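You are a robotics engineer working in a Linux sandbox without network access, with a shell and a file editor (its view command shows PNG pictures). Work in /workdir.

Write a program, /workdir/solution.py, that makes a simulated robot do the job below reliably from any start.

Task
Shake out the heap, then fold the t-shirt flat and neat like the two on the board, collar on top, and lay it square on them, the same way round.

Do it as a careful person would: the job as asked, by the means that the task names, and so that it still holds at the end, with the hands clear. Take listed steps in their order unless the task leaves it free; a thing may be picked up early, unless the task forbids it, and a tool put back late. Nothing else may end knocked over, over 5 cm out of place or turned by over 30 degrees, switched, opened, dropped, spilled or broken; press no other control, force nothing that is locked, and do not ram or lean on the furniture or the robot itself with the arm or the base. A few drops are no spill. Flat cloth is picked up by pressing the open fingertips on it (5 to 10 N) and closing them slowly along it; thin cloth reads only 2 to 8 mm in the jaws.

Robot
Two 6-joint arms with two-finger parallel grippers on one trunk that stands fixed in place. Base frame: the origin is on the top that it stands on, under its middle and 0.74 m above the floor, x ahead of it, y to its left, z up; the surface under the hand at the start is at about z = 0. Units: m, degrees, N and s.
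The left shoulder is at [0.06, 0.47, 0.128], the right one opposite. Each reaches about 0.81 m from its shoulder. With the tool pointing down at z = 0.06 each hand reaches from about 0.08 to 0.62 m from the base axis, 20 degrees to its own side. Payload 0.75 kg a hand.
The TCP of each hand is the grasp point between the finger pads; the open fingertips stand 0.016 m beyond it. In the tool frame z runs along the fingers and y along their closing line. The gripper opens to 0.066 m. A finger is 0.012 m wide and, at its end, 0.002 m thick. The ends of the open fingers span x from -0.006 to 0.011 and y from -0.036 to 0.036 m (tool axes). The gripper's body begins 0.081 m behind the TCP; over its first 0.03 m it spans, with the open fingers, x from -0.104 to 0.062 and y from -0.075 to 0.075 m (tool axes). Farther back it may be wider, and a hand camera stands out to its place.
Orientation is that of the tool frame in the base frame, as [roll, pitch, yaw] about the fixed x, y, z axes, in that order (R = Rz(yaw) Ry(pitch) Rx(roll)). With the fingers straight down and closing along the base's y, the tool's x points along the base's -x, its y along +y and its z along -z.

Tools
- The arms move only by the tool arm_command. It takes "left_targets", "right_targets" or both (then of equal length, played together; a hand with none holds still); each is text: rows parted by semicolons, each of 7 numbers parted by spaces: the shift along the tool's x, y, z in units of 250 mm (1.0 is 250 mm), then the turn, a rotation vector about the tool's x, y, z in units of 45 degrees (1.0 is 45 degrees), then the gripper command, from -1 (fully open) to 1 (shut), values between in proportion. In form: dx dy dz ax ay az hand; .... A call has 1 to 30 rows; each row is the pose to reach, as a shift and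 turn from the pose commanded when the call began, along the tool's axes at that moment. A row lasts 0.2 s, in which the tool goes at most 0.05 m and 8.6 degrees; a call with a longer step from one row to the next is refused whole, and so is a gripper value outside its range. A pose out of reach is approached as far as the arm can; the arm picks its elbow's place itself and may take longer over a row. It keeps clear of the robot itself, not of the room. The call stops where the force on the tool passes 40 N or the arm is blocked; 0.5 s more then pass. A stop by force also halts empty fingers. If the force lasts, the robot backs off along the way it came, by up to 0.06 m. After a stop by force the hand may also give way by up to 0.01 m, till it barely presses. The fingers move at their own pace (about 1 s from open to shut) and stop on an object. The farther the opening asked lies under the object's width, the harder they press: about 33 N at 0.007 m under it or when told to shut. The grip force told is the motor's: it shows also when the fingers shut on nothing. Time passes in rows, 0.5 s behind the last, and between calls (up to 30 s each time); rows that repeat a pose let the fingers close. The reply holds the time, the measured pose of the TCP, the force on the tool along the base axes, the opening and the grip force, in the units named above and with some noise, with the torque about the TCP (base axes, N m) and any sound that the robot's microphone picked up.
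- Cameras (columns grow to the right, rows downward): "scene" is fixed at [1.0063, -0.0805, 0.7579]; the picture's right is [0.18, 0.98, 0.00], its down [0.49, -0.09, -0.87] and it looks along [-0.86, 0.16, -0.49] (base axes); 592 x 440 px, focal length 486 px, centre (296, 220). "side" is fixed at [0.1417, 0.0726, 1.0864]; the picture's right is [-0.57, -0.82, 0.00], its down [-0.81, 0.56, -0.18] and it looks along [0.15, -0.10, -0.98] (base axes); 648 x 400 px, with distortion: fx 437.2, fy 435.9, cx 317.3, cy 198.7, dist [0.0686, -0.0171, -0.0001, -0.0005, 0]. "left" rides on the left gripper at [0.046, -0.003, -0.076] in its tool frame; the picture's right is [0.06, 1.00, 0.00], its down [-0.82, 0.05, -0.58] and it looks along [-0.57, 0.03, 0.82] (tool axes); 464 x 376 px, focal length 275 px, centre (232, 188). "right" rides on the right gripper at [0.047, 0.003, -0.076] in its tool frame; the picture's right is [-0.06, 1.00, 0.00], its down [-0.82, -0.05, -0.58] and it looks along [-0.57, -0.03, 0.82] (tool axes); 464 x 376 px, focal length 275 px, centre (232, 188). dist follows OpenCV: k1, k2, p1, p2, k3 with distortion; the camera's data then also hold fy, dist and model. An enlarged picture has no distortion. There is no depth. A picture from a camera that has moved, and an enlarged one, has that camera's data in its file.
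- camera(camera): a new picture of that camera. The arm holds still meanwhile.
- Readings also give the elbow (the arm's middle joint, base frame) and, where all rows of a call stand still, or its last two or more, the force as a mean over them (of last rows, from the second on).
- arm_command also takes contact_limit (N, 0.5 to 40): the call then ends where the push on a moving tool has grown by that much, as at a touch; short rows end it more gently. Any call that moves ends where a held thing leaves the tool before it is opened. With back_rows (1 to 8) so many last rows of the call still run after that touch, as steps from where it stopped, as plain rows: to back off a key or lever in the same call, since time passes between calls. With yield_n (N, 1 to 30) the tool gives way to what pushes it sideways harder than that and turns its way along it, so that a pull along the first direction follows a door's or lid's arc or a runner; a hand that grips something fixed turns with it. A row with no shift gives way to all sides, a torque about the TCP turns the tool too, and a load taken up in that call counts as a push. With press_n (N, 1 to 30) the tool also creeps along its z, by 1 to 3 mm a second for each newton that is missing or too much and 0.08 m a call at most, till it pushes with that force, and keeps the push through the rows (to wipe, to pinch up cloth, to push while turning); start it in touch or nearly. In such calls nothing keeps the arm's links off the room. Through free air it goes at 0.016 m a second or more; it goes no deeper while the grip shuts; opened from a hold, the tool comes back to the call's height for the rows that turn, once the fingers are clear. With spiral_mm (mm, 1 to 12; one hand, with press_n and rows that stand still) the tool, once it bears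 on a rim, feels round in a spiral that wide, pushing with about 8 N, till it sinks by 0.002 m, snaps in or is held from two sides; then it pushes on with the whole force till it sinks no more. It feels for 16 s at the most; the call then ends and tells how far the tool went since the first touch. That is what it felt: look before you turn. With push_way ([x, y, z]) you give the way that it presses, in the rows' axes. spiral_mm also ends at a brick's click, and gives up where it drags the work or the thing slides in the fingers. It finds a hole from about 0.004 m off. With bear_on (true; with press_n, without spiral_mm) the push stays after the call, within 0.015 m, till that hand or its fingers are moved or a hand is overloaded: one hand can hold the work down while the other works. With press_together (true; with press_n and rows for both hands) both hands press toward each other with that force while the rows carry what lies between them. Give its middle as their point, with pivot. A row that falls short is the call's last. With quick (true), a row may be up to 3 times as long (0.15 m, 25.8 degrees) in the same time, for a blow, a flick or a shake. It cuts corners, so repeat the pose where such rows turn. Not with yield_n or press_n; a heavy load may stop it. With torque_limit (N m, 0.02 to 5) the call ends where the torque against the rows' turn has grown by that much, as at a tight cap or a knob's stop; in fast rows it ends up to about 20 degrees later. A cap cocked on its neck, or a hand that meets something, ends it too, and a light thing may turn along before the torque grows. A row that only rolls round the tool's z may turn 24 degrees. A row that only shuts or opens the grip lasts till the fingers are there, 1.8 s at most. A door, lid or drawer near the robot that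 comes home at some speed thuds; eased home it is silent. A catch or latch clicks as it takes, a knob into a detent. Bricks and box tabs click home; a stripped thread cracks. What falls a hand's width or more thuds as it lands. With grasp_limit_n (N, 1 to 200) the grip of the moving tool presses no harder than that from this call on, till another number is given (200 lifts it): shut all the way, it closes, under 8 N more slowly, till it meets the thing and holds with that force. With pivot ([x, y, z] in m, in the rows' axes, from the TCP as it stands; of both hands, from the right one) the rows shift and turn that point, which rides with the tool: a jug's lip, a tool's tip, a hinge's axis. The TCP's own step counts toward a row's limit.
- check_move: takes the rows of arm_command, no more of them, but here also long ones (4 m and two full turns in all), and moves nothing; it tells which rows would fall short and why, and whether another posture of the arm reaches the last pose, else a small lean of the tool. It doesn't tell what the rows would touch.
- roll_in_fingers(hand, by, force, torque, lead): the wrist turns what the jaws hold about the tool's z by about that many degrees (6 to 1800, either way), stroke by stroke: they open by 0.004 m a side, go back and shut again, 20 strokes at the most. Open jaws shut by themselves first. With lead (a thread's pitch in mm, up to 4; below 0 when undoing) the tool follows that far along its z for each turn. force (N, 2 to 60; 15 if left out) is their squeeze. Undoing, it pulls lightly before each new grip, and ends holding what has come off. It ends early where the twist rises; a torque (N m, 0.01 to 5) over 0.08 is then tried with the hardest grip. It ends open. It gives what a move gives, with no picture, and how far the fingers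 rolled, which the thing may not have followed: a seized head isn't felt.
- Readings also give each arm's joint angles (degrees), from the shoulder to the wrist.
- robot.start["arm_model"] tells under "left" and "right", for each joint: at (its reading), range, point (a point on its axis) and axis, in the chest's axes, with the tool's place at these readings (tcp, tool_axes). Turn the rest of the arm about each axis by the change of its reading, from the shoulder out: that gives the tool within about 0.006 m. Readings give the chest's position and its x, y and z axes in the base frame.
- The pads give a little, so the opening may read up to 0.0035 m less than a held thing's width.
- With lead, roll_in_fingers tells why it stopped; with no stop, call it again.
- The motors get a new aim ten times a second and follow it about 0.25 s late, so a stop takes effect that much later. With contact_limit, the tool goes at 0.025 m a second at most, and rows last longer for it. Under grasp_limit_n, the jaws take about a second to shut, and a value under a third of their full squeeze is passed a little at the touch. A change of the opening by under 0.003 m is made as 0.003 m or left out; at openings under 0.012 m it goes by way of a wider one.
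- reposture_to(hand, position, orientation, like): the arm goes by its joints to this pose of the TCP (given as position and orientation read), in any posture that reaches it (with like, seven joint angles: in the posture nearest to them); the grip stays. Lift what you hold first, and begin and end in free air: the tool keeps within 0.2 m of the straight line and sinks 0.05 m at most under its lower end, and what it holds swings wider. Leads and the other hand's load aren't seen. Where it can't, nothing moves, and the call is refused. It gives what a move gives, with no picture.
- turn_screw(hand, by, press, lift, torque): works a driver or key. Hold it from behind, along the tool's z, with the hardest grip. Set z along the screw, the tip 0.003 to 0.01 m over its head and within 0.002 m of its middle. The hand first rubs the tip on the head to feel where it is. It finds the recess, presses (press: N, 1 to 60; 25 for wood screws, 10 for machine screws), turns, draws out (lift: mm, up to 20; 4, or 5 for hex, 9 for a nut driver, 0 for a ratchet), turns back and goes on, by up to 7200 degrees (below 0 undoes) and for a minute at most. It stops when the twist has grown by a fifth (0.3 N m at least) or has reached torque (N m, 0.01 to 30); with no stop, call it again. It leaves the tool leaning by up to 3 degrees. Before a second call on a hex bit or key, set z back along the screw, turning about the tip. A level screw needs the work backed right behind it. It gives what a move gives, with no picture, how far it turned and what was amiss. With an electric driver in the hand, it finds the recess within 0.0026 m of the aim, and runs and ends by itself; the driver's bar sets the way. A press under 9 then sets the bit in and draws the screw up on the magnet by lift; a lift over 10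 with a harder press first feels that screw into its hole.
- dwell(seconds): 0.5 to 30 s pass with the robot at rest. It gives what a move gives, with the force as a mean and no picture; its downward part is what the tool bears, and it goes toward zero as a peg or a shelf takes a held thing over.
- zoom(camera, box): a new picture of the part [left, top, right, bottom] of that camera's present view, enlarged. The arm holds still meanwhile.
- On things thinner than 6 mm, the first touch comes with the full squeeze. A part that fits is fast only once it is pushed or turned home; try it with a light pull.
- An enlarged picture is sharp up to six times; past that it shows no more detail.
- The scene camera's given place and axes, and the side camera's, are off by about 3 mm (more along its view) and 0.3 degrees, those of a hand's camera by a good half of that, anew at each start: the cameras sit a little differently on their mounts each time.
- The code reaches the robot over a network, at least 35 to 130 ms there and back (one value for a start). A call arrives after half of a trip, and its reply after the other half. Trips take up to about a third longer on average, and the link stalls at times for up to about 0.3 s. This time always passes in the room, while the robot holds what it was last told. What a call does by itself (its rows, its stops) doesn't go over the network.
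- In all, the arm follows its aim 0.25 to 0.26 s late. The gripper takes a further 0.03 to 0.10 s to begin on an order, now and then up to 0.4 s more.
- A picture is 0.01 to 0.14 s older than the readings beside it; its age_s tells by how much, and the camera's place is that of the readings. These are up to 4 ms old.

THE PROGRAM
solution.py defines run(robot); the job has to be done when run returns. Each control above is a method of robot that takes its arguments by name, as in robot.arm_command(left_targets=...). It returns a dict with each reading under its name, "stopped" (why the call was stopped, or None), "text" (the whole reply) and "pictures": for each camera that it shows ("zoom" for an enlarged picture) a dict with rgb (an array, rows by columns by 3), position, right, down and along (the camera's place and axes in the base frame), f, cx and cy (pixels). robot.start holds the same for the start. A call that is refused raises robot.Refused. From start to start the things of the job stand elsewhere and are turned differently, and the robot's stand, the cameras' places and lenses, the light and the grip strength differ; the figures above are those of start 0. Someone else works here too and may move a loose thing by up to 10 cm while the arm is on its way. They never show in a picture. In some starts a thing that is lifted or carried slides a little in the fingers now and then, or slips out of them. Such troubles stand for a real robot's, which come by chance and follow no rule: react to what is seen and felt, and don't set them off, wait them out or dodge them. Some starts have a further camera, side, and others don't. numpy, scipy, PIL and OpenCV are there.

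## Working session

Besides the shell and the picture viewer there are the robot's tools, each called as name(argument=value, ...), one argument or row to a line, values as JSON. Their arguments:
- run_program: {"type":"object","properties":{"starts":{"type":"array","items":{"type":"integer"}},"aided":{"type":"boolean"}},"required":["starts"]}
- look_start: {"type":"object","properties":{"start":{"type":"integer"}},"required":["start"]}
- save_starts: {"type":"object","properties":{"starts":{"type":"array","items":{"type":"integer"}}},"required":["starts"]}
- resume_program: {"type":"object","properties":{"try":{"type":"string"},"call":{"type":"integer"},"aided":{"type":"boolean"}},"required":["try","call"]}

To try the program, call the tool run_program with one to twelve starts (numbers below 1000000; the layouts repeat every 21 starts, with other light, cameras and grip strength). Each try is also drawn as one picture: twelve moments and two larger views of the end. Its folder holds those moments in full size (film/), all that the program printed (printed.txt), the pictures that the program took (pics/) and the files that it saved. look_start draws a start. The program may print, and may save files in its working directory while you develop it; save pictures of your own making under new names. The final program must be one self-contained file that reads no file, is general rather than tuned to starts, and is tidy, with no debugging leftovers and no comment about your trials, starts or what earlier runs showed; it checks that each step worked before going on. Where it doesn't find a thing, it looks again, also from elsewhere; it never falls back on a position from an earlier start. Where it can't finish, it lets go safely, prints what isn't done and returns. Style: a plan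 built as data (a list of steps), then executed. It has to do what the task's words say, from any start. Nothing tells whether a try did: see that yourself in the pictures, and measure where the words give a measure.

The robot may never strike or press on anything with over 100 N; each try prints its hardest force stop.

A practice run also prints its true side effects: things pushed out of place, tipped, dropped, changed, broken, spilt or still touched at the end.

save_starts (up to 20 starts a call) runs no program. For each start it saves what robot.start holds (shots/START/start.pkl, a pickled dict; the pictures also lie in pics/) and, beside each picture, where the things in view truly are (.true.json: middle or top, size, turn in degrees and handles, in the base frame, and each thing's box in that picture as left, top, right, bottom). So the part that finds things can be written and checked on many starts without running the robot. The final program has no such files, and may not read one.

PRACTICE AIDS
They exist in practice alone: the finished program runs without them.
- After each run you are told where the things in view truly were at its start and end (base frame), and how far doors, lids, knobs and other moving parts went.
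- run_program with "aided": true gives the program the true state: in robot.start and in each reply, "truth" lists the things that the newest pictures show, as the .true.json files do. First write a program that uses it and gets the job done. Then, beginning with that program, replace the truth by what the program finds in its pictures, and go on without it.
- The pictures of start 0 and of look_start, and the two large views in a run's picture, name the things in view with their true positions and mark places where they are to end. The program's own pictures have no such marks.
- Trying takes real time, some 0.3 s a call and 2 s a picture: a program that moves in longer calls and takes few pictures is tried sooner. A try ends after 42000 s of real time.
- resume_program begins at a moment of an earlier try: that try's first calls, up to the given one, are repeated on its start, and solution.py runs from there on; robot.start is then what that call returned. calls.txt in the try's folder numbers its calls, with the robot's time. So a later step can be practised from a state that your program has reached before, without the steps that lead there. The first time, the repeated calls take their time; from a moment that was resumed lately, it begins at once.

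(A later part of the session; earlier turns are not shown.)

```bash
cd /workdir; cat src/a_*.py src/b_*.py
```

```text
"""Shake out a heaped T-shirt, fold it and lay it on the pile of folded ones.

Lengths are in metres and angles in degrees, in the robot's base frame. A place on the shirt
is given as (s, t) from its middle: t runs toward the collar, s to the right of that, seen from above.
"""
import contextlib
import functools
import itertools

import cv2
import numpy as np
from scipy import ndimage, optimize
from scipy.spatial.transform import Rotation

# The robot.
HANDS = ('left', 'right')
SHOULDER = {'left': np.array([0.06, 0.47, 0.128]), 'right': np.array([0.06, -0.47, 0.128])}
UPPER_ARM, FOREARM, HAND, FINGERTIP = 0.3058, 0.3, 0.2, 0.016
JAWS, EMPTY_JAWS, ROW_TIME = 0.066, 0.0004, 0.2
CLUTTER = 0.095  # nothing on the table stands higher
MAST = [((0, 0, 0), (0, 0, 0.05), 0.05), ((0, 0, 0.08), (-0.16, 0, 0.58), 0.032), ((-0.135, -0.04, 0.67), (-0.135, 0, 0.67), 0.075)]
HAND_BALLS = np.array([(0, -0.018, -0.01, 0.012), (0, 0.018, -0.01, 0.012), (0, -0.035, -0.056, 0.02), (0, 0.035, -0.056, 0.02),
                       (0, -0.05, -0.115, 0.028), (0, 0.05, -0.115, 0.028), (-0.077, 0, -0.115, 0.03), (0.04, 0, -0.11, 0.024),
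                       (0, 0, -0.165, 0.04), (0, 0, -0.216, 0.035)])

# The shirt: half of its body, one sleeve, and the folded ones on the pile.
SIDE, HEM, COLLAR = 0.168, -0.22, 0.22
BODY = np.array([(0, HEM), (SIDE, HEM), (SIDE, 0.185), (0.054, COLLAR), (0, 0.2)])
SLEEVE = np.array([(SIDE, 0.06), (0.212, 0.035), (0.265, 0.135), (SIDE, 0.185)])
FOLDED, PILE_TOP = np.array([0.215, 0.244]), 0.05
INSET, PINCH = 0.02, 0.036  # an edge is pinched this far inside, from this opening
SIDE_FOLD, CREST = FOLDED[0] / 2, PINCH / 2  # a pinch takes that much cloth up between the fingers
FOLD_GRIPS = np.array([-0.2, 0.184])  # how far along a side fold it is held, at the hem and at the shoulder
HEM_GRIP, CUFF_GRIP, SHOULDER_GRIP = np.array([(0.154, -0.206), (0.245, 0.12), (0.15, 0.168)])

# The map of the table: rows run along x, columns along y.
CELL, ORIGIN, CELLS = 0.0025, np.array([-0.58, -0.52]), 480
GRID = ORIGIN + CELL * np.stack(np.mgrid[:CELLS, :CELLS], -1)


class Trouble(Exception):
    """A step did not work as planned."""


class Miss(Trouble):
    """A step did not get hold of the shirt, and can simply be begun again."""


def unit(v):
    return np.asarray(v, float) / (np.linalg.norm(v, axis=-1, keepdims=True) + 1e-12)


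def heading(angle):
    return np.stack([np.cos(np.radians(angle)), np.sin(np.radians(angle))], -1)


def bearing(v):
    v = np.asarray(v)
    return np.degrees(np.arctan2(v[..., 1], v[..., 0]))


def wrap(angle, period=360):
    return (angle + period / 2) % period - period / 2


def distance(a, b):
    return np.linalg.norm(np.asarray(a) - b, axis=-1)


def raised(xy, z):
    xy = np.asarray(xy, float)
    return np.concatenate([xy, np.zeros_like(xy[..., :1]) + np.asarray(z)[..., None]], -1)


def from_segment(points, a, b):
    a, along = np.asarray(a, float), np.subtract(b, a)
    share = np.clip((points - a) @ along / (along @ along + 1e-12), 0, 1)
    return distance(points, a + share[..., None] * along)


def lookup(field, xy):
    cell = np.clip(np.rint((np.asarray(xy)[..., :2] - ORIGIN) / CELL).astype(int), 0, CELLS - 1)
    return field[cell[..., 0], cell[..., 1]]


def painted(polygon):
    cells = np.rint((np.asarray(polygon)[:, ::-1] - ORIGIN[::-1]) / CELL * 16).astype(np.int32)
    return cv2.fillPoly(np.zeros((CELLS, CELLS), np.uint8), [cells], 1, shift=4) > 0


def depth_in(mask):
    """Distance from the mask's border: positive inside, negative outside."""
    inside, outside = (cv2.distanceTransform(m.astype(np.uint8), cv2.DIST_L2, 5) for m in (mask, ~mask))
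    return np.clip(np.where(mask, inside - 0.5, 0.5 - outside) * CELL, -9, 9)


def grown(mask, by):
    return depth_in(mask) > -by


def largest(mask, weight=None):
    labels, count = ndimage.label(mask)
    if not count:
        return mask
    return labels == 1 + np.argmax(ndimage.sum(mask if weight is None else weight, labels, range(1, count + 1)))


def hull(mask):
    return painted(cv2.convexHull(GRID[mask].astype(np.float32))[:, 0]) if mask.any() else mask


def area(mask):
    return mask.sum() * CELL ** 2


class Frame:
    """Places (s, t) on the table: t runs from the origin in the direction of the angle, s to the right of it."""

    def __init__(self, origin, angle):
        self.origin, self.angle = np.array(origin, float), angle
        self.axes = heading(np.array([angle - 90, angle]))

    def place(self, local):
        return self.origin + np.asarray(local) @ self.axes

    def local(self, place):
        return (np.asarray(place) - self.origin) @ self.axes.T


def lattice(half_s, half_t, step):
    s, t = (np.linspace(-half, half, 2 * int(round(half / step)) + 1) for half in (half_s, half_t))
    return np.stack(np.meshgrid(s, t), -1).reshape(-1, 2)


def trace(corners, step=0.01):
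    return np.vstack([np.linspace(a, b, int(distance(a, b) / step), endpoint=False) for a, b in itertools.pairwise(corners)])


def best_frame(rate, middle, angles, reach, step):
    """The best of the frames near a place, and its rating. rate is given a map from local places to rows of places."""
    origins, best = middle + lattice(reach, reach, step), (-np.inf, None)
    for angle in angles:
        ratings = rate(lambda local: origins[:, None] + Frame((0, 0), angle).place(np.reshape(local, (-1, 2))))
        if ratings.max() > best[0]:
            best = ratings.max(), Frame(origins[ratings.argmax()], angle)
    return best[1], best[0]


# Poses. A pose is the place of the fingertips, three angles and the opening of the jaws. The tilt leans
# the fingers away from their shoulder, the lean sideways, and the roll turns the hand about them.
X, Y, Z, TILT, LEAN, ROLL, OPENING = range(7)


def pose(place, tilt=0, lean=0, roll=0, opening=0):
    return np.array([*place, tilt, lean, roll, opening], float)


def changed(old, xy=None, z=None, tilt=None, lean=None, roll=None, opening=None):
    new = old.copy()
    for part, value in zip((np.s_[:2], Z, TILT, LEAN, ROLL, OPENING), (xy, z, tilt, lean, roll, opening)):
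        if value is not None:
            new[..., part] = value
    return new


def other(hand):
    return HANDS[hand == 'left']


def azimuth(hand, place):
    return bearing(np.asarray(place)[..., :2] - SHOULDER[hand][:2])


def tool_axes(hand, poses):
    angles = np.column_stack([azimuth(hand, poses), 180 - poses[:, TILT], poses[:, LEAN]])
    roll = Rotation.from_euler('z', poses[:, ROLL, None], degrees=True)
    return (Rotation.from_euler('ZYX', angles, degrees=True) * roll).as_matrix()


def poses_from(hand, tip, axes, opening):
    """The poses with the fingertips at one place and the given stack of tool axes."""
    own = Rotation.from_euler('z', -azimuth(hand, tip), degrees=True) * Rotation.from_matrix(axes)
    return np.array([pose(tip, wrap(180 - a), b, c, opening) for a, b, c in own.as_euler('YXZ', degrees=True)])


def skeleton(hand, poses):
    """Tool axes, wrist and elbow for each pose, and whether the joints allow it."""
    axes = tool_axes(hand, poses)
    wrist = poses[:, :3] - (HAND + FINGERTIP) * axes[:, :, 2]
    arm = wrist - SHOULDER[hand]
    span = np.linalg.norm(arm, axis=1)
    out = np.linalg.norm(arm[:, :2], axis=1)
    upper = np.arctan2(out, arm[:, 2]) - np.arccos(np.clip((UPPER_ARM ** 2 + span ** 2 - FOREARM ** 2) / (2 * UPPER_ARM * span), -1, 1))
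    elbow = SHOULDER[hand] + UPPER_ARM * raised(unit(arm[:, :2]) * np.sin(upper)[:, None], np.cos(upper))
    forearm, hinge = unit(wrist - elbow), unit(np.cross((0, 0, 1), arm))
    along, under, aside = ((way * axes[:, :, 2]).sum(1) for way in (forearm, np.cross(hinge, forearm), hinge))
    bend, twist = np.degrees([np.arccos(along.clip(-1, 1)), abs(np.arctan2(aside, under))])
    ahead = (arm[:, :2] * heading(azimuth(hand, poses))).sum(1)
    allowed = (span < 0.598) & (span > 0.13) & (ahead > 0.08) & (abs(np.degrees(upper) + 5) < 82) & (bend > 12) & (bend < 121)
    return axes, wrist, elbow, allowed & (twist < 70) & (abs(poses[:, ROLL]) + twist < 165)


def balls(hand, poses):
    """The hand and its arm as balls: their centres for each pose, and their radii."""
    axes, wrist, elbow, _ = skeleton(hand, poses)
    centres = poses[:, None, :3] + np.einsum('nij,kj->nki', axes, HAND_BALLS[:, :3])
    links = [a + (b - a) * share for a, b in ((wrist, elbow), (elbow, SHOULDER[hand])) for share in np.arange(1, 7) / 6]
    return np.concatenate([centres, np.stack(links, 1)], 1), np.r_[HAND_BALLS[:, 3], [0.033] * len(links)]


def clearance(hand, poses, room):
    """The gap that each pose leaves to the robot and to the room: maps of the distance from things, with their heights."""
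    centres, radii = balls(hand, poses)
    gaps = [from_segment(centres, a, b) - radii - radius for a, b, radius in MAST]
    centres, radii = centres[:, :len(HAND_BALLS)], HAND_BALLS[:, 3]
    for shoulder in SHOULDER.values():
        gaps.append(from_segment(centres, shoulder * [1, 1, -1], shoulder) - radii - 0.075)
        gaps.append(np.maximum(distance(centres[..., :2], shoulder[:2]) - 0.115, centres[..., 2] - 0.035) - radii)
    gaps += [np.maximum(lookup(field, centres), centres[..., 2] - height) - radii for field, height in room]
    gaps.append((centres[..., 2] - radii)[:, 2:])
    _, wrist, _, allowed = skeleton(hand, poses)
    return np.where(allowed, np.minimum(np.concatenate(gaps, 1).min(1), 0.592 - distance(wrist, SHOULDER[hand])), -1)


def gap_between(poses):
    """The gap between the two arms, for each pair of their poses."""
    (a, radii), (b, _) = (balls(hand, poses[hand]) for hand in HANDS)
    squares = (a * a).sum(2)[:, :, None] + (b * b).sum(2)[:, None] - 2 * a @ b.transpose(0, 2, 1)
    return (np.sqrt(abs(squares)) - radii[:, None] - radii).min((1, 2))


def leg(poses, speed=0.25, swing=False, rows=1):
    """A stretch of a move: a pose for each moving hand, reached on a line or by a swing round its shoulder."""
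    return dict(poses=poses, speed=speed, swing=swing, rows=rows)


SHARES = np.linspace(0, 1, 21)
SHIFTS = np.array([pose((0, 0, 0), tilt, lean) for tilt in range(-56, 81, 8) for lean in range(-36, 37, 12)])


def between(hand, start, end, swing):
    """Poses from start to end that bend round the mast. In a wide swing the arm draws in first, to pass the other arm."""
    poses = changed(start + (end - start) * SHARES[:, None], opening=end[OPENING])
    centre, angles = SHOULDER[hand][:2], azimuth(hand, [start, end])
    if swing and np.ptp(angles) > 15:
        first, last = distance([start[:2], end[:2]], centre)
        radii = np.interp(SHARES, (0, 0.35, 0.65, 1), (first, min(first, 0.32), min(last, 0.32), last))
        poses[:, :2] = centre + heading(np.interp(SHARES, (0.2, 0.8), angles)) * radii[:, None]
    aside = poses[:, :2] - np.column_stack([np.interp(poses[:, Z], (0.08, 0.58), (0, MAST[1][1][0])), 0 * SHARES])
    gaps = distance(aside, 0)
    poses[:, :2] += unit(aside) * np.maximum(min(gaps[0], gaps[-1], 0.14) - gaps, 0)[:, None]
    return poses


def eased(hand, poses, rivals, room):
    """The poses, tilted and leant as little and as smoothly as it takes to keep in reach and clear of the other arm's."""
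    def gaps(own, others):
        return np.minimum(clearance(hand, own, room), gap_between({hand: own, other(hand): others}) - 0.008)

    if distance(poses[0, :3], poses[-1, :3]) < 0.05:
        return poses
    plain = gaps(poses, rivals)
    if plain.min() >= min(plain[0], plain[-1], 0.012) - 0.002 and plain[-1] > -0.01:
        return poses
    trials = poses[1:, None] + SHIFTS
    trials[abs(trials[..., LEAN]) < 6, LEAN] = 0
    lack = np.clip(0.015 - gaps(trials.reshape(-1, 7), np.repeat(rivals[1:], len(SHIFTS), 0)), 0, 0.06)
    costs = 2000 * lack.reshape(len(trials), -1) + distance(SHIFTS, 0) / 50
    if plain[-1] > -0.01:
        trials[-1], costs[-1] = poses[-1], 1000 * distance(SHIFTS, 0)
    changes = (distance(SHIFTS[:, None], SHIFTS) / 12) ** 2
    totals, onward = [changes[distance(SHIFTS, 0).argmin()] + costs[0]], 0
    for cost in costs[1:]:
        totals.append((totals[-1] + changes).min(1) + cost)
    for i in reversed(range(len(costs))):
        best = np.argmin(totals[i] + onward)
        poses[i + 1], onward = trials[i, best], changes[best]
    return poses


def path(start, legs, room):
    """The poses of each hand, row by row, from the start poses on."""
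    rows = {hand: start[hand][None] for hand in HANDS}
    for stretch in legs:
        fine = {hand: between(hand, rows[hand][-1], stretch['poses'].get(hand, rows[hand][-1]), stretch['swing']) for hand in HANDS}
        step, turn = min(stretch['speed'] * ROW_TIME, 0.14), np.clip(stretch['speed'] * 50, 7.5, 22)
        effort = 1e-6
        for hand in stretch['poses']:
            poses = fine[hand] = eased(hand, fine[hand], fine[other(hand)], room)
            turns = Rotation.from_matrix(tool_axes(hand, poses))
            effort = np.maximum(effort, distance(poses[1:, :3], poses[:-1, :3]) / step)
            effort = np.maximum(effort, np.degrees((turns[1:] * turns[:-1].inv()).magnitude()) / turn)
        effort = np.r_[0, effort.cumsum()]
        count = max(stretch['rows'], int(np.ceil(effort[-1] - 0.02)))
        marks = np.arange(1, count + 1) / count * effort[-1]
        for hand in HANDS:
            rows[hand] = np.vstack([rows[hand], np.column_stack([np.interp(marks, effort, part) for part in fine[hand].T])])
    return rows


class Arms:
    """Moves the hands along legs and keeps track of what they were told and where they are."""

    def __init__(self, robot):
        self.robot, self.reading, self.room = robot, robot.start, []
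        self.aim = {hand: self.measured(hand) for hand in HANDS}
        for hand in HANDS:
            self.aim[hand][OPENING] = JAWS if self.aim[hand][OPENING] > 0.02 else 0

    def measured(self, hand):
        axes = Rotation.from_euler('xyz', self.reading[hand + '_orientation'], degrees=True).as_matrix()
        tip = self.reading[hand + '_position'] + FINGERTIP * axes[:, 2]
        return poses_from(hand, tip, axes[None], self.reading[hand + '_opening'])[0]

    def holds(self, hand):
        return self.aim[hand][OPENING] == 0 and self.reading[hand + '_opening'] > EMPTY_JAWS

    def move(self, *legs, **options):
        """Play the legs. Tells whether they ended at the touch that the options ask for."""
        rows = path(self.aim, legs, self.room)
        hands = [hand for hand in HANDS if any(hand in stretch['poses'] for stretch in legs)]
        turns = {hand: Rotation.from_matrix(tool_axes(hand, rows[hand])) for hand in hands}
        first, total = 0, len(rows['left']) - 1
        while first < total:
            last = min(first + 30, total)
            while any((turns[hand][first:last + 1] * turns[hand][first].inv()).magnitude().max() > 2.9 for hand in hands):
                last -= 1
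            if self.send({hand: rows[hand][first:last + 1] for hand in hands}, options):
                return True
            first = last
        return False

    def send(self, rows, options):
        targets, quick = {}, False
        for hand, poses in rows.items():
            axes = tool_axes(hand, poses)
            shifts = (poses[:, :3] - FINGERTIP * axes[:, :, 2] - poses[0, :3] + FINGERTIP * axes[0, :, 2]) @ axes[0]
            turns = Rotation.from_matrix(axes[0].T @ axes)
            quick |= distance(shifts[1:], shifts[:-1]).max() > 0.0495 or (turns[1:] * turns[:-1].inv()).magnitude().max() > 0.148
            table = np.column_stack([shifts / 0.25, turns.as_rotvec() * 4 / np.pi, 1 - 2 * poses[:, OPENING] / JAWS])[1:]
            targets[hand + '_targets'] = '; '.join(' '.join(f'{value:.5f}' for value in row) for row in table)
        try:
            self.reading = self.robot.arm_command(**targets, **options, **({'quick': True} if quick else {}))
        except self.robot.Refused as refusal:
            raise Trouble(f'a move was refused: {refusal}')
        stopped = self.reading['stopped']
        lag = max(distance(self.measured(hand)[:3], poses[-1, :3]) for hand, poses in rows.items())
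        short = lag > (0.02 if 'out of reach' in self.reading['text'] else 0.08)
        for hand, poses in rows.items():
            self.aim[hand] = poses[-1].copy()
            if stopped or short or 'press_n' in options:
                self.aim[hand][:OPENING] = self.measured(hand)[:OPENING]
        if stopped and 'contact_limit' in options:
            return True
        if stopped or (short and 'press_n' not in options):
            raise Trouble(f'a move was stopped: {stopped}' if stopped else 'a move fell short')
        return False
```

```bash
cd /workdir; cat src/c_*.py src/d_*.py
```

```text
def project(picture, points):
    offset = points - np.asarray(picture['position'])
    depth = np.maximum(offset @ picture['along'], 1e-3)
    x, y = offset @ picture['right'] / depth, offset @ picture['down'] / depth
    if picture.get('dist') is not None:
        k1, k2, p1, p2, k3 = picture['dist']
        r = np.minimum(x * x + y * y, 1.5)
        scale = 1 + k1 * r + k2 * r ** 2 + k3 * r ** 3
        x, y = x * scale + 2 * p1 * x * y + p2 * (r + 2 * x * x), y * scale + p1 * (r + 2 * y * y) + 2 * p2 * x * y
    return picture['f'] * x + picture['cx'], picture.get('fy', picture['f']) * y + picture['cy']


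class Sight:
    """A picture laid out on the map at some height, with its light and tint measured against the table's."""

    def __init__(self, picture, height, robot_balls):
        self.eye, self.height = np.asarray(picture['position']), height
        rows, columns = picture['rgb'].shape[:2]
        screen = np.zeros((rows, columns), np.uint8)
        for centre, radius in robot_balls:
            depth = (centre - self.eye) @ picture['along']
            if depth > 0.02:
                cv2.circle(screen, [int(w) for w in project(picture, centre)], int(picture['f'] * (radius + 0.03) / depth), 1, -1)
        u, v = (np.clip(w - 0.5, -1, 4000).astype(np.float32) for w in project(picture, raised(GRID, height)))
        self.seen = (u > 1) & (u < columns - 2) & (v > 1) & (v < rows - 2)
        image = cv2.remap(picture['rgb'].astype(np.float32), u, v, cv2.INTER_LINEAR, borderMode=cv2.BORDER_REPLICATE)
        image = cv2.GaussianBlur(image, (0, 0), 0.8) + 4
        near = image[self.seen & (distance(GRID, 0) < 0.4)]
        white = np.median(near[near.min(1) >= np.percentile(near.min(1), 60)], 0) if len(near) else np.full(3, 150)
        shade = np.log(image / white)
        self.light = shade.mean(2)
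        self.tint = shade - self.light[..., None]
        self.strength = np.linalg.norm(self.tint, axis=2)
        dull = (self.light < -0.45) & (self.strength < 0.35)
        self.clear = self.seen & ~grown(dull & (cv2.remap(screen, u, v, cv2.INTER_NEAREST) > 0), 0.006)

    def coloured(self, tint):
        share = self.tint @ tint / (tint @ tint)
        off = np.linalg.norm(self.tint - share[..., None] * tint, axis=2)
        return self.seen & (share > 0.38) & (off < 0.45 * share * np.linalg.norm(tint)) & (self.light > -2.2)

    def bare_table(self):
        """The smooth grey surface round the robot's foot."""
        plain = self.seen & (self.strength < 0.075) & (abs(self.light + 0.08) < 0.4)
        for field, blur, limit in ((self.light, 0.9, 0.011), (self.tint[..., 0] - self.tint[..., 2], 2.0, 0.006)):
            plain &= np.hypot(*np.gradient(cv2.GaussianBlur(field, (0, 0), blur))) < limit
        labels, _ = ndimage.label(depth_in(~grown(~grown(plain, 0.003), 0.003)) > 0.014)
        return grown(np.isin(labels, labels[distance(GRID, 0) < 0.22]) & (labels > 0), 0.021)


def closed(mask, by):
    """The mask with its narrow gaps and small holes filled."""
    labels, _ = ndimage.label(depth_in(grown(mask, by)) <= by)
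    return mask | (labels == 0) | (np.bincount(labels.ravel()) * CELL ** 2 < 0.006)[labels]


def blobs(mask, least):
    labels, count = ndimage.label(mask)
    return [labels == i for i in 1 + np.flatnonzero(np.bincount(labels.ravel())[1:] * CELL ** 2 > least)]


def outline(mask):
    contours, _ = cv2.findContours(mask.astype(np.uint8), cv2.RETR_EXTERNAL, cv2.CHAIN_APPROX_NONE)
    return ORIGIN + CELL * max(contours, key=len)[:, 0, ::-1]


class View:
    """The shirt as it lies: where there is cloth, where its print shows, and where there is surely none."""

    def __init__(self, cloth, marks, known, table, height):
        self.cloth, self.marks, self.bare, self.table, self.height = cloth, marks, known & table & ~cloth, table, height
        self.middle = GRID[cloth].mean(0)


def fused(sights, masks, gap=0):
    """The first camera has its say wherever it has a clear view; the next fills in. Hidden strips are bridged."""
    mask, known = np.zeros((2, CELLS, CELLS), bool)
    for sight, own in zip(sights, masks):
        mask |= own & ~known
        known |= sight.clear
    return closed(mask | (closed(mask, 0.06) & ~known), gap) if gap else mask


class Eyes:
    """Keeps the map of the table and finds the shirt on it."""

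    def __init__(self, robot, arms):
        self.robot, self.arms = robot, arms
        self.cameras = [name for name in ('side', 'scene') if name in robot.start['pictures']]

    def sight(self, camera, height=0.005):
        body = [(centre, radius) for a, b, radius in MAST for centre in np.linspace(a, b, 14)]
        for hand in HANDS:
            centres, radii = balls(hand, self.arms.measured(hand)[None])
            body += zip(centres[0], radii)
        return Sight(self.robot.camera(camera=camera)['pictures'][camera], height, body)

    def survey(self):
        """Learn the free table, the cloth's tint and which cloth is the heap."""
        sights = [self.sight(camera) for camera in self.cameras]
        table = largest(fused(sights, [sight.bare_table() for sight in sights], 0.012) | (distance(GRID, 0) < 0.1))
        if area(table) < 0.1:
            raise Trouble('the table is not seen')
        self.top = hull(table)
        inner = depth_in(self.top) > 0.03
        vivid = np.vstack([sight.tint[inner & sight.seen & (sight.light > -1.6) & (sight.strength > 0.4)] for sight in sights])
        if len(vivid) * CELL ** 2 < 0.003:
            raise Trouble('no cloth is seen')
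        self.tint = np.median(vivid, 0)
        cloth = fused(sights, [sight.coloured(self.tint) for sight in sights])
        things = [blob for blob in blobs(closed(cloth, 0.008), 0.004) if area(blob & inner) > 0.004]
        if not things:
            raise Trouble('no heap is seen')
        heap = min(things, key=lambda blob: distance(GRID[blob].mean(0), SHOULDER['right'][:2]))
        self.elsewhere = grown(np.any([np.zeros_like(heap), *blobs(cloth & ~heap, 0.001)], 0), 0.015)
        self.table = closed(table | (grown(heap, 0.05) & self.top), 0.012) & (distance(GRID, 0) > MAST[0][2])
        self.room = depth_in(self.table)
        self.arms.room = [(self.room, CLUTTER)]
        self.sweep = depth_in(self.table | ~inner)

    def has_moved(self, view, places):
        """Whether the cloth's outline near the places is no longer the view's."""
        now, near = self.look(view.height), np.any([distance(GRID, place[:2]) < 0.1 for place in places], 0)
        differs = (now.cloth & (depth_in(view.bare) > 0.012)) | (now.bare & (depth_in(view.cloth) > 0.012))
        return area(differs & near) > 0.0015

    def look(self, height=0.005):
        sights = [self.sight(camera, height) for camera in self.cameras]
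        known = np.any([sight.clear for sight in sights], 0)
        cloth = fused(sights, [sight.coloured(self.tint) & ~self.elsewhere for sight in sights], 0.008)
        cloth = largest(cloth, cloth & self.top)
        if area(cloth) < 0.004:
            raise Trouble('the shirt is not seen')
        white = fused(sights, [sight.clear & (sight.light > -0.45) & (sight.strength < 0.2) for sight in sights])
        return View(cloth, white & (depth_in(cloth & (self.room > 0.012)) > 0.008), known, self.table, height)


def inside(polygon, points):
    """How deep the points lie in a polygon and its mirror image."""
    contour = polygon.astype(np.float32)
    return np.array([cv2.pointPolygonTest(contour, (abs(float(s)), float(t)), True) for s, t in points])


SAMPLES = lattice(0.31, 0.29, 0.0125)
IN_BODY = inside(np.vstack([BODY, (-0.1, 0.2), (-0.1, HEM)]), SAMPLES)
IN_SLEEVE = inside(SLEEVE, SAMPLES) > 0
SLEEVE_SWING = (distance(np.column_stack([abs(SAMPLES[:, 0]), SAMPLES[:, 1]]), (0.15, 0.125)) < 0.135) & (abs(SAMPLES[:, 0]) > 0.135)
WEIGHTS = np.select([IN_BODY > 0, IN_SLEEVE, SLEEVE_SWING, IN_BODY > -0.06], [1, 0.6, 0, -1])
HEM_CORNER = trace([(-0.04, HEM), (SIDE, HEM), (SIDE, 0.02)]) - (SIDE, HEM)


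class Tip:
    """A corner of the cloth's outline: its place, the way into the cloth, and how far it stands out."""

    def __init__(self, place, inward, boldness=1.0):
        self.place, self.inward, self.boldness = place, unit(inward), boldness
        self.grip = place + INSET * self.inward


def tips(view):
    """The corners of the outline, the boldest first."""
    edge = outline(depth_in(depth_in(view.cloth) > 0.004) > -0.004)[::2]
    cloth = GRID[::2, ::2][view.cloth[::2, ::2]]
    apart = distance(edge[:, None], cloth)
    boldness = sum(0.5 - (apart < radius).sum(1) * (2 * CELL) ** 2 / (np.pi * radius ** 2) for radius in (0.04, 0.08))
    found = []
    for i in np.argsort(-boldness):
        if boldness[i] > 0.12 and all(distance(edge[i], tip.place) > 0.07 for tip in found):
            found.append(Tip(edge[i], cloth[apart[i] < 0.05].mean(0) - edge[i], boldness[i]))
    return found


class Shirt(Frame):
    """The shirt's pattern laid over a view, and how well it fits. It is sought near a frame, if one is given.
    The part that would lie in the unseen region is known to be gathered or folded in."""

    def __init__(self, view, near, unseen):
        evidence = cv2.GaussianBlur((view.cloth * 1.0 - view.bare) * ~unseen, (0, 0), 2)
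        used = WEIGHTS != 0

        def rate(place):
            return lookup(evidence, place(SAMPLES[used])) @ WEIGHTS[used] / (WEIGHTS[used] > 0).sum()

        def fitted(frame):
            frame, _ = best_frame(rate, frame.origin, frame.angle + np.arange(-15, 16, 3), 0.048, 0.012)
            return best_frame(rate, frame.origin, frame.angle + np.arange(-3, 3.1, 1), 0.009, 0.003)

        def merit(fit):
            frame, rating = fit
            return rating + (np.clip(3 * frame.local(self.mark)[1], -0.15, 0.15) if self.face_up else 0)

        self.face_up = area(view.marks) > 0.0005
        self.mark = GRID[view.marks].mean(0) if self.face_up else None
        first = fitted(near or best_frame(rate, view.middle, range(0, 360, 10), 0.06, 0.02)[0])
        turned = fitted(Frame(first[0].origin, first[0].angle + 180))
        frame, _ = first if merit(first) + 0.15 * (near is not None) >= merit(turned) else turned
        super().__init__(frame.origin, frame.angle)
        places = self.place(SAMPLES)
        cloth, bare = lookup(view.cloth, places), lookup(view.bare, places)
        counted = ~lookup(unseen, places)
        body = (IN_BODY > 0) & counted
        self.shown = body.sum() / (IN_BODY > 0).sum() + 0.2 * (near is not None)
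        self.lacking = (bare & body).sum() / body.sum()
        self.covered = (cloth & body).sum() / body.sum()
        self.stray = (cloth & lookup(view.table, places) & counted & (IN_BODY < -0.015) & ~SLEEVE_SWING).sum() / body.sum()
        self.depth = depth_in(view.cloth)

    def is_open(self):
        return self.shown > 0.58 and self.lacking < 0.12 and self.covered > 0.72 and self.stray < 0.03

    def grip(self, side, pattern, within):
        """The place to pinch on one side for a grip of the pattern, if the cloth's edge lies within that distance of it."""
        wanted = pattern * (side, 1)
        rim = self.local(GRID[abs(self.depth - INSET + 0.004) < 0.002])
        outward = 0 if pattern is SHOULDER_GRIP else 0.7 * rim @ unit(wanted * (1, 0.75))
        best = rim[np.argmin(distance(rim, wanted) - outward)]
        if distance(best, wanted) > within:
            raise Trouble('the edge of the shirt is not there')
        return self.place(best)

    def side_fold(self):
        """Where to pinch the fold at s > 0, at the hem and at the shoulder, and how little that side looks as it should.
        The fold runs along the side seam. The print shows whether the chest lies where it should."""
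        def rate(place):
            return -np.minimum(abs(lookup(self.depth, place(HEM_CORNER))), 0.012).mean(1)

        def edge(s, ts):
            return ts[np.argmax(lookup(self.depth, corner.place(np.column_stack([np.full(len(ts), s), ts]))) > 0)]

        corner, _ = best_frame(rate, self.place((SIDE, HEM)), self.angle + np.arange(-18, 19, 3), 0.048, 0.008)
        corner, rating = best_frame(rate, corner.origin, corner.angle + np.arange(-3, 3.1, 1), 0.008, 0.002)
        s = SIDE_FOLD - SIDE
        bottom, top = edge(s, np.arange(-0.03, 0.06, 0.001)) + INSET, edge(s, np.arange(0.5, 0.3, -0.001)) - INSET
        flaws = -rating / 0.005, (corner.local(self.mark)[0] + SIDE - 0.01) / 0.04, (top - bottom - np.ptp(FOLD_GRIPS) + 0.015) / 0.04
        return corner.place([(s, bottom), (s, top)]), np.array(flaws)


def box(mask, angle):
    """The frame and size of the rectangle that fits a mask, turned near the angle, and how far anything sticks out of it."""
    def sides(frame):
        local = frame.local(outline(mask))
        middle, half = (local.min(0) + local.max(0)) / 2, np.ptp(local, axis=0) / 2
        share = (local - middle) / half
        return [local[(share[:, axis] * way > 0.4) & (abs(share[:, 1 - axis]) < 0.7)] for axis in (0, 1) for way in (-1, 1)]

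    frame = Frame(GRID[mask].mean(0), angle)
    for _ in range(2):
        left, right = sides(frame)[:2]
        if min(len(left), len(right)) > 8:
            frame = Frame(frame.origin, frame.angle - np.degrees(np.mean([np.polyfit(e[:, 1], e[:, 0], 1)[0] for e in (left, right)])))
    if min(map(len, sides(frame))) < 4:
        raise Trouble('the cloth is not square')
    limits = np.array([np.median(e[:, axis]) for e, axis in zip(sides(frame), (0, 0, 1, 1))]).reshape(2, 2)
    frame, size = Frame(frame.place(limits.mean(1)), frame.angle), np.ptp(limits, axis=1) + CELL
    return frame, size, (abs(frame.local(outline(mask))) - size / 2).max(0)


class Glimpse:
    """The pile as the hand camera shows it: the rays to its outline and the places of its print."""

    def __init__(self, sight, tint, fingertips, near):
        self.eye, self.pivot = sight.eye, fingertips
        red = sight.coloured(tint) & (distance(GRID, near) < 0.3)
        self.cloth = largest(closed(red, 0.012), red)
        if area(self.cloth) < 0.008:
            raise Trouble('the pile is not seen')
        self.middle = GRID[self.cloth].mean(0)
        self.marks = GRID[(depth_in(self.cloth) > 0.008) & (sight.light > -0.45) & (sight.strength < 0.2)]
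        edge = outline(self.cloth)[::2]
        edge = edge[~lookup(grown(~sight.seen | ((sight.light < -1.05) & (sight.strength < 0.25)), 0.006), edge)]
        self.rays = raised(edge, sight.height) - sight.eye

    def places(self, tilt, height):
        """Where the rays meet a level, once the hand is turned by its unknown tilt."""
        turn = Rotation.from_rotvec(tilt)
        eye, rays = self.pivot + turn.apply(self.eye - self.pivot), turn.apply(self.rays)
        return eye[:2] + rays[:, :2] * ((height - eye[2]) / rays[:, 2:])


def fit_pile(glimpses):
    """The pile's frame and size and the hand's tilt, from glimpses at different heights and places."""
    def misses(values):
        frame = Frame(values[:2], values[2])
        levels = [np.vstack([glimpse.places(values[5:], height) for glimpse in glimpses]) for height in (0.018, PILE_TOP - 0.01)]
        off = np.min([(abs(frame.local(level)) - values[3:5] / 2).max(1) for level in levels], 0)
        return np.r_[off, (values[3:5] - FOLDED) * 0.5, values[5:] * 0.1]

    first = glimpses[0]
    middle, _, angle = cv2.minAreaRect(first.places(np.zeros(3), PILE_TOP).astype(np.float32))
    if len(first.marks) < 20:
        raise Trouble('the way round of the pile is not seen')
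    away = bearing(middle - first.marks.mean(0))
    guess = [*middle, away + wrap(angle - away, 90), *FOLDED, 0, 0, 0]
    fit = optimize.least_squares(misses, guess, loss='soft_l1', f_scale=0.002, x_scale=[1, 1, 300, 1, 1, 3, 3, 3])
    if np.median(abs(fit.fun)) > 0.005 or abs(fit.x[3:5] - FOLDED).max() > 0.03:
        raise Trouble('the pile is not made out')
    return Frame(fit.x[:2], fit.x[2]), fit.x[3:5], fit.x[5:]
```

```bash
cd /workdir; cat src/e_*.py
```

```text
RUN_UP = 0.29  # it takes that far to lay the doubled shirt down
PARK = {'left': pose((0.31, 0.52, 0.28), opening=JAWS), 'right': pose((0.27, -0.48, 0.28), opening=JAWS)}


def stop(places, speed=0.25, turn=0, point=(0, 0)):
    """A place for each hand on a route. The jaws turn by turn, and the fingers point that many degrees aside."""
    return dict(places=places, speed=speed, turn=turn, point=np.asarray(point))


def line_turn(before, after):
    """How far the line between the hands turns."""
    return wrap(bearing(np.subtract(after['left'][:2], after['right'][:2])) - bearing(np.subtract(before['left'][:2], before['right'][:2])))


def abreast(frame, width, t, z):
    """Places for the two hands side by side in a frame, each at its own t and z if two are given."""
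    return dict(zip(HANDS, raised(frame.place(np.column_stack([(-width / 2, width / 2), np.broadcast_to(t, 2)])), z)))


def lengthwise(frame, s, z, span):
    """Places for the two hands on a line along the shirt: the left at the hem, the right at the shoulder."""
    return abreast(Frame(frame.place((s, FOLD_GRIPS.mean())), frame.angle + 90), span, 0, z)


class Hands:
    """Pinches, carries and lets go of cloth, in poses that keep clear of the robot and the room."""

    def __init__(self, arms, eyes):
        self.arms, self.eyes = arms, eyes

    def holding(self):
        return [hand for hand in HANDS if self.arms.holds(hand)]

    def check(self, hands):
        if not all(self.arms.holds(hand) for hand in hands):
            raise Trouble('the cloth slipped out')

    def cheapest(self, options):
        """Of each hand's poses with their costs, the cheapest with room to spare, and the cost."""
        short = {}
        for hand, (poses, costs) in options.items():
            gap = clearance(hand, poses, self.arms.room)
            costs = costs + 60 * np.maximum(0.025 - gap, 0) + 1000 * (gap < 0)
            best = np.argsort(costs)[:24]
            short[hand] = poses[best], costs[best]
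        picks = np.array(list(itertools.product(*(range(len(costs)) for _, costs in short.values()))))
        poses = {hand: short[hand][0][picks[:, i]] for i, hand in enumerate(short)}
        total = sum(short[hand][1][picks[:, i]] for i, hand in enumerate(short))
        if len(short) == 2:
            gap = gap_between(poses)
            total = total + 60 * np.maximum(0.04 - gap, 0) + 1000 * (gap < 0.012)
        if total.min() >= 1000:
            raise Trouble('there is no room for the hands')
        return {hand: poses[hand][total.argmin()] for hand in poses}, total.min()

    def pinches(self, targets, ends=None, turn=0, leeway=90, surface=0.0, kept=()):
        """Poses that pinch at each hand's (place, way of closing) and can go on, turning, to its end; and their cost."""
        options = {hand: (self.arms.aim[hand][None], np.zeros(1)) for hand in kept}
        for hand, (place, way) in targets.items():
            twist, lean, flip = np.array(list(itertools.product(range(-leeway, leeway + 1, 15), range(-45, 46, 9), (0, 180)))).T
            closing = raised(heading(bearing(way) + twist + flip), 0)
            fingers = Rotation.from_rotvec(closing * lean[:, None], degrees=True).apply((0, 0, -1))
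            poses = poses_from(hand, raised(place, surface + 0.004), np.stack([np.cross(closing, fingers), closing, fingers], -1), PINCH)
            later = poses[:, ROLL] - turn + (wrap(azimuth(hand, ends[hand]) - azimuth(hand, place)) if ends else 0)
            options[hand] = poses, abs(twist) / 35 + abs(lean) / 25 + (poses[:, ROLL] / 130) ** 2 + (later / 130) ** 4
        poses, cost = self.cheapest(options)
        return {hand: poses[hand] for hand in targets}, cost

    def pinch(self, poses, view):
        """Press the open fingertips on the cloth and shut them, once it is sure that the cloth still lies as in the view."""
        high, low = ({hand: changed(p, z=p[Z] + height) for hand, p in poses.items()} for height in (0.15, 0.035))
        self.arms.move(*self.release(poses), leg(high, 0.7, swing=True), leg(low, 0.4))
        if not self.holding() and self.eyes.has_moved(view, poses.values()):
            raise Miss('the shirt was moved')
        down = {hand: changed(p, xy=2 * p[:2] - self.arms.measured(hand)[:2], z=p[Z] + 0.002) for hand, p in poses.items()}
        shut = {hand: changed(p, opening=0) for hand, p in down.items()}
        self.arms.move(leg(down, 0.12), leg(down, rows=3), leg(shut), press_n=7)
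        if set(poses) - set(self.holding()):
            raise Miss('a pinch caught no cloth')

    def route(self, stops, start=None):
        """Legs through the stops, and their cost. The jaws of two hands turn with the line between them."""
        last, legs, total = dict(start or self.arms.aim), [], 0
        twisted = dict.fromkeys(HANDS, 0)
        tilt, share, twist = np.array(list(itertools.product(range(-50, 121, 5), (0, 0.5, 1), (0, -20, 20, -45, 45, -80, 80, -120, 120)))).T
        for places, speed, turn, point in (s.values() for s in stops):
            options, rolls = {}, {}
            for hand, place in places.items():
                lean, forward = Frame((0, 0), azimuth(hand, place)).local(point)
                rolls[hand] = last[hand][ROLL] - twisted[hand] + wrap(azimuth(hand, place) - azimuth(hand, last[hand])) - turn
                poses = changed(np.tile(pose(place), (len(tilt), 1)), tilt=tilt, lean=lean * share, roll=rolls[hand] + twist)
                costs = abs(twist) / 30 + abs(tilt - last[hand][TILT]) / 90 + abs(lean) * (1 - share) / 35
                options[hand] = poses, costs + abs(tilt - forward - max(200 * place[Z] - 40, 0)) / 35
            poses, cost = self.cheapest(options)
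            twisted.update({hand: poses[hand][ROLL] - rolls[hand] for hand in poses})
            legs.append(leg(poses, speed))
            last.update(poses)
            total += cost
        return legs, total

    def carry(self, stops, exact=False):
        """Carry the cloth through the stops. To end exactly, halt short of the last and make up for how far the arms are off."""
        legs, _ = self.route(stops)
        if exact:
            before, last = [self.arms.aim, *(stretch['poses'] for stretch in legs)][-2:]
            legs[-1] = dict(legs[-1], poses={hand: p + (before[hand] - p) * 0.03 / distance(before[hand][:3], p[:3]) for hand, p in last.items()})
            self.arms.move(*legs)
            taut = unit(self.arms.aim['left'][:3] - self.arms.aim['right'][:3]) * (len(last) == 2)
            for hand, p in last.items():
                off = self.arms.aim[hand][:3] - self.arms.measured(hand)[:3]
                p[:3] += off - (off @ taut) * taut
            legs = [leg(last, 0.1)]
        self.arms.move(*legs)
        self.check(stops[0]['places'])

    def hoist(self, places):
        """Lift the cloth, let it hang from the places, and shake it."""
        now = {hand: self.arms.aim[hand][:3] for hand in places}
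        turn = line_turn(now, places) if len(places) == 2 else 0
        clear = {hand: raised(p[:2], max(p[Z], 0.16)) for hand, p in now.items()}
        half = {hand: (clear[hand] + places[hand]) / 2 for hand in places}
        for hand, place in half.items():
            place[:2] += heading(azimuth(hand, place)) * max(0.23 - distance(place[:2], SHOULDER[hand][:2]), 0)
        legs, _ = self.route([stop(clear, 0.35), stop(half, 0.5, turn / 2), stop(places, 0.5, turn / 2)])
        up = legs[-1]['poses']
        down = {hand: changed(p, z=p[Z] - 0.12) for hand, p in up.items()}
        self.arms.move(*legs, *[leg(down, 0.7), leg(up, 0.7)] * 2)
        self.check(places)

    def release(self, hands):
        """Legs that open the jaws and rise out of the cloth."""
        here = {hand: changed(self.arms.aim[hand], opening=max(self.arms.aim[hand][OPENING], PINCH)) for hand in hands}
        legs = [leg(here)] if any(self.arms.aim[hand][OPENING] == 0 for hand in hands) else []
        if any(p[Z] < 0.15 for p in here.values()):
            back = {hand: p - pose(0.035 * tool_axes(hand, p[None])[0, :, 2] - (0, 0, 0.005)) for hand, p in here.items()}
            legs += [leg(back, 0.2), leg({hand: changed(p, z=max(p[Z], 0.17)) for hand, p in back.items()}, 0.6)]
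        return legs

    def park(self, hands=HANDS):
        """Let go and get out of the cameras' way."""
        if any(distance(self.arms.aim[hand][:3], PARK[hand][:3]) > 0.01 for hand in hands):
            self.arms.move(*self.release(hands), leg({hand: PARK[hand] for hand in hands}, 0.7, swing=True))


class Sites:
    """Finds the places on the table that leave the most room for each piece of work."""

    def __init__(self, eyes):
        self.room, self.sweep = eyes.room, eyes.sweep
        self.off_robot = 4 * np.min([distance(GRID, 0) - MAST[0][2], *(distance(GRID, foot[:2]) - 0.08 for foot in SHOULDER.values())], 0)
        self.access = {hand: self.access_map(hand) for hand in HANDS}
        self.reach = {hand: 0.75 - distance(GRID, SHOULDER[hand][:2]) for hand in HANDS}
        self.middle = GRID.reshape(-1, 2)[np.min([self.room, *self.access.values()], 0).argmax()]

    def access_map(self, hand):
        """How deep each place lies in the part of the table where the hand can pinch."""
        places = raised(GRID[3::6, 3::6].reshape(-1, 2), 0.005)
        good = np.zeros(len(places), bool)
        for tilt, roll in ((0, 0), (0, 90), (20, 0), (40, 0)):
            good |= clearance(hand, np.hstack([places, np.tile((tilt, 0, roll, 0), (len(places), 1))]), []) > 0
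        return np.minimum(2 * depth_in(np.kron(good.reshape(CELLS // 6, -1), np.ones((6, 6))) > 0), self.room - 0.015)

    def roomiest(self, needs, angles, reach):
        """The frame that best meets needs of (map, local places, least depth), and the margin that is left."""
        def rate(place):
            margins = [lookup(field, place(points)).min(1) - least for field, points, least in needs]
            return -0.01 * np.log(np.exp(np.divide(margins, -0.01).clip(-50, 50)).sum(0))

        frame, _ = best_frame(rate, self.middle, angles, reach, 0.025)
        return best_frame(rate, frame.origin, frame.angle + np.arange(-6, 7, 3), 0.02, 0.005)

    @functools.cache
    def lane(self, hand, length):
        """Where one hand can trail that length of cloth along the table. It ends at the origin, and t runs to the tail."""
        tail = lattice(0.06, 0.09, 0.045) + (0, length - 0.02)
        return self.roomiest([(self.room, np.vstack([tail, lattice(0.05, 0.1, 0.05) + (0, 0.18)]), 0), (self.room, (0, 0), 0.03),
                              (self.access[hand], (0, 0), 0), (self.reach[hand], (0, length), 0.02),
                              (self.access[other(hand)], tail, 0)], range(-70, 1, 10) if hand == 'left' else range(40, 111, 10), 0.4)[0]

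    @functools.cache
    def landing(self, width):
        """Where both hands can draw the shirt out. They end on either side of the origin, and t runs to the tail."""
        corner = (0.24 if width < 0.33 else 0.15, 0.28)
        needs = [(self.off_robot, lattice(width / 2, 0.1, 0.02) + (0, 0.1), 0), (self.sweep, lattice(0.16, 0.15, 0.05) + (0, 0.2), -0.025),
                 (self.sweep, np.add(corner, [(0, 0), (0, 0.12)]), 0.01), (self.room, (-0.11, 0.28), -0.01),
                 (self.access['right'], corner, 0), (self.access['left'], corner, 0)]
        for hand, s in zip(HANDS, (-width / 2, width / 2)):
            needs += [(self.access[hand], (s, 0), 0), (self.room, (s, 0), 0), (self.reach[hand], (s, 0.36), 0.02),
                      (-3 * self.reach[hand], lattice(0.01, 0.15, 0.05) + (s, 0.2), -3 * 0.58)]
        return self.roomiest(needs, range(5, 46, 10), 0.25)[0]

    def berth(self):
        """Where the shirt can lie flat, its hem toward the left arm, so that its near side can be pinched."""
        body = lattice(0.16, 0.21, 0.04)
        needs = [(self.off_robot, body, 0), (self.sweep, np.vstack([body, (-0.25, 0.12)]), -0.015), (2 * self.room, lattice(0.125, 0.2, 0.04), 0.03)]
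        for hand, t, end in zip(HANDS, FOLD_GRIPS, (HEM_GRIP, SHOULDER_GRIP)):
            needs += [(self.access[hand], [(SIDE_FOLD, t), (SIDE_FOLD - 0.04, t), end], 0.02)]
        return self.roomiest(needs, range(-75, -44, 10), 0.15)[0]

    def strip(self):
        """Where the shirt can be laid down from its near side fold, and then be taken by its middle."""
        needs = [(self.room, lattice(0.11, 0.22, 0.04), 0), (self.sweep, (0.13, 0.12), 0),
                 (-self.reach['left'], lattice(0.12, 0.001, 0.04) + (0, -0.2), -0.56)]
        for hand, s, t in zip(HANDS, (-0.09, 0.09), FOLD_GRIPS):
            needs += [(self.access[hand], [(0.09, t), (s, -0.02)], 0.02), (self.reach[hand], (-0.11, t), 0.05)]
        return self.roomiest(needs, range(-60, -19, 10), 0.15)[0]

    def dock(self):
        """Where both hands can draw the fold of the doubled shirt toward the passage beside the mast. t runs to the collar."""
        needs = [(self.room, lattice(0.11, 0.13, 0.04) + (0, 0.13), 0), (self.reach['right'], (0.09, RUN_UP), 0.05),
                 (GRID[..., 0], (0.09, 0), 0.015), (-GRID[..., 0], (0.09, 0), -0.065), (GRID[..., 1], (0.09, 0), 0.085),
                 (-self.reach['left'], lattice(0.001, 0.1, 0.05) + (-0.09, 0.1), -0.57)]
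        return self.roomiest(needs, [8], 0.25)[0]
```

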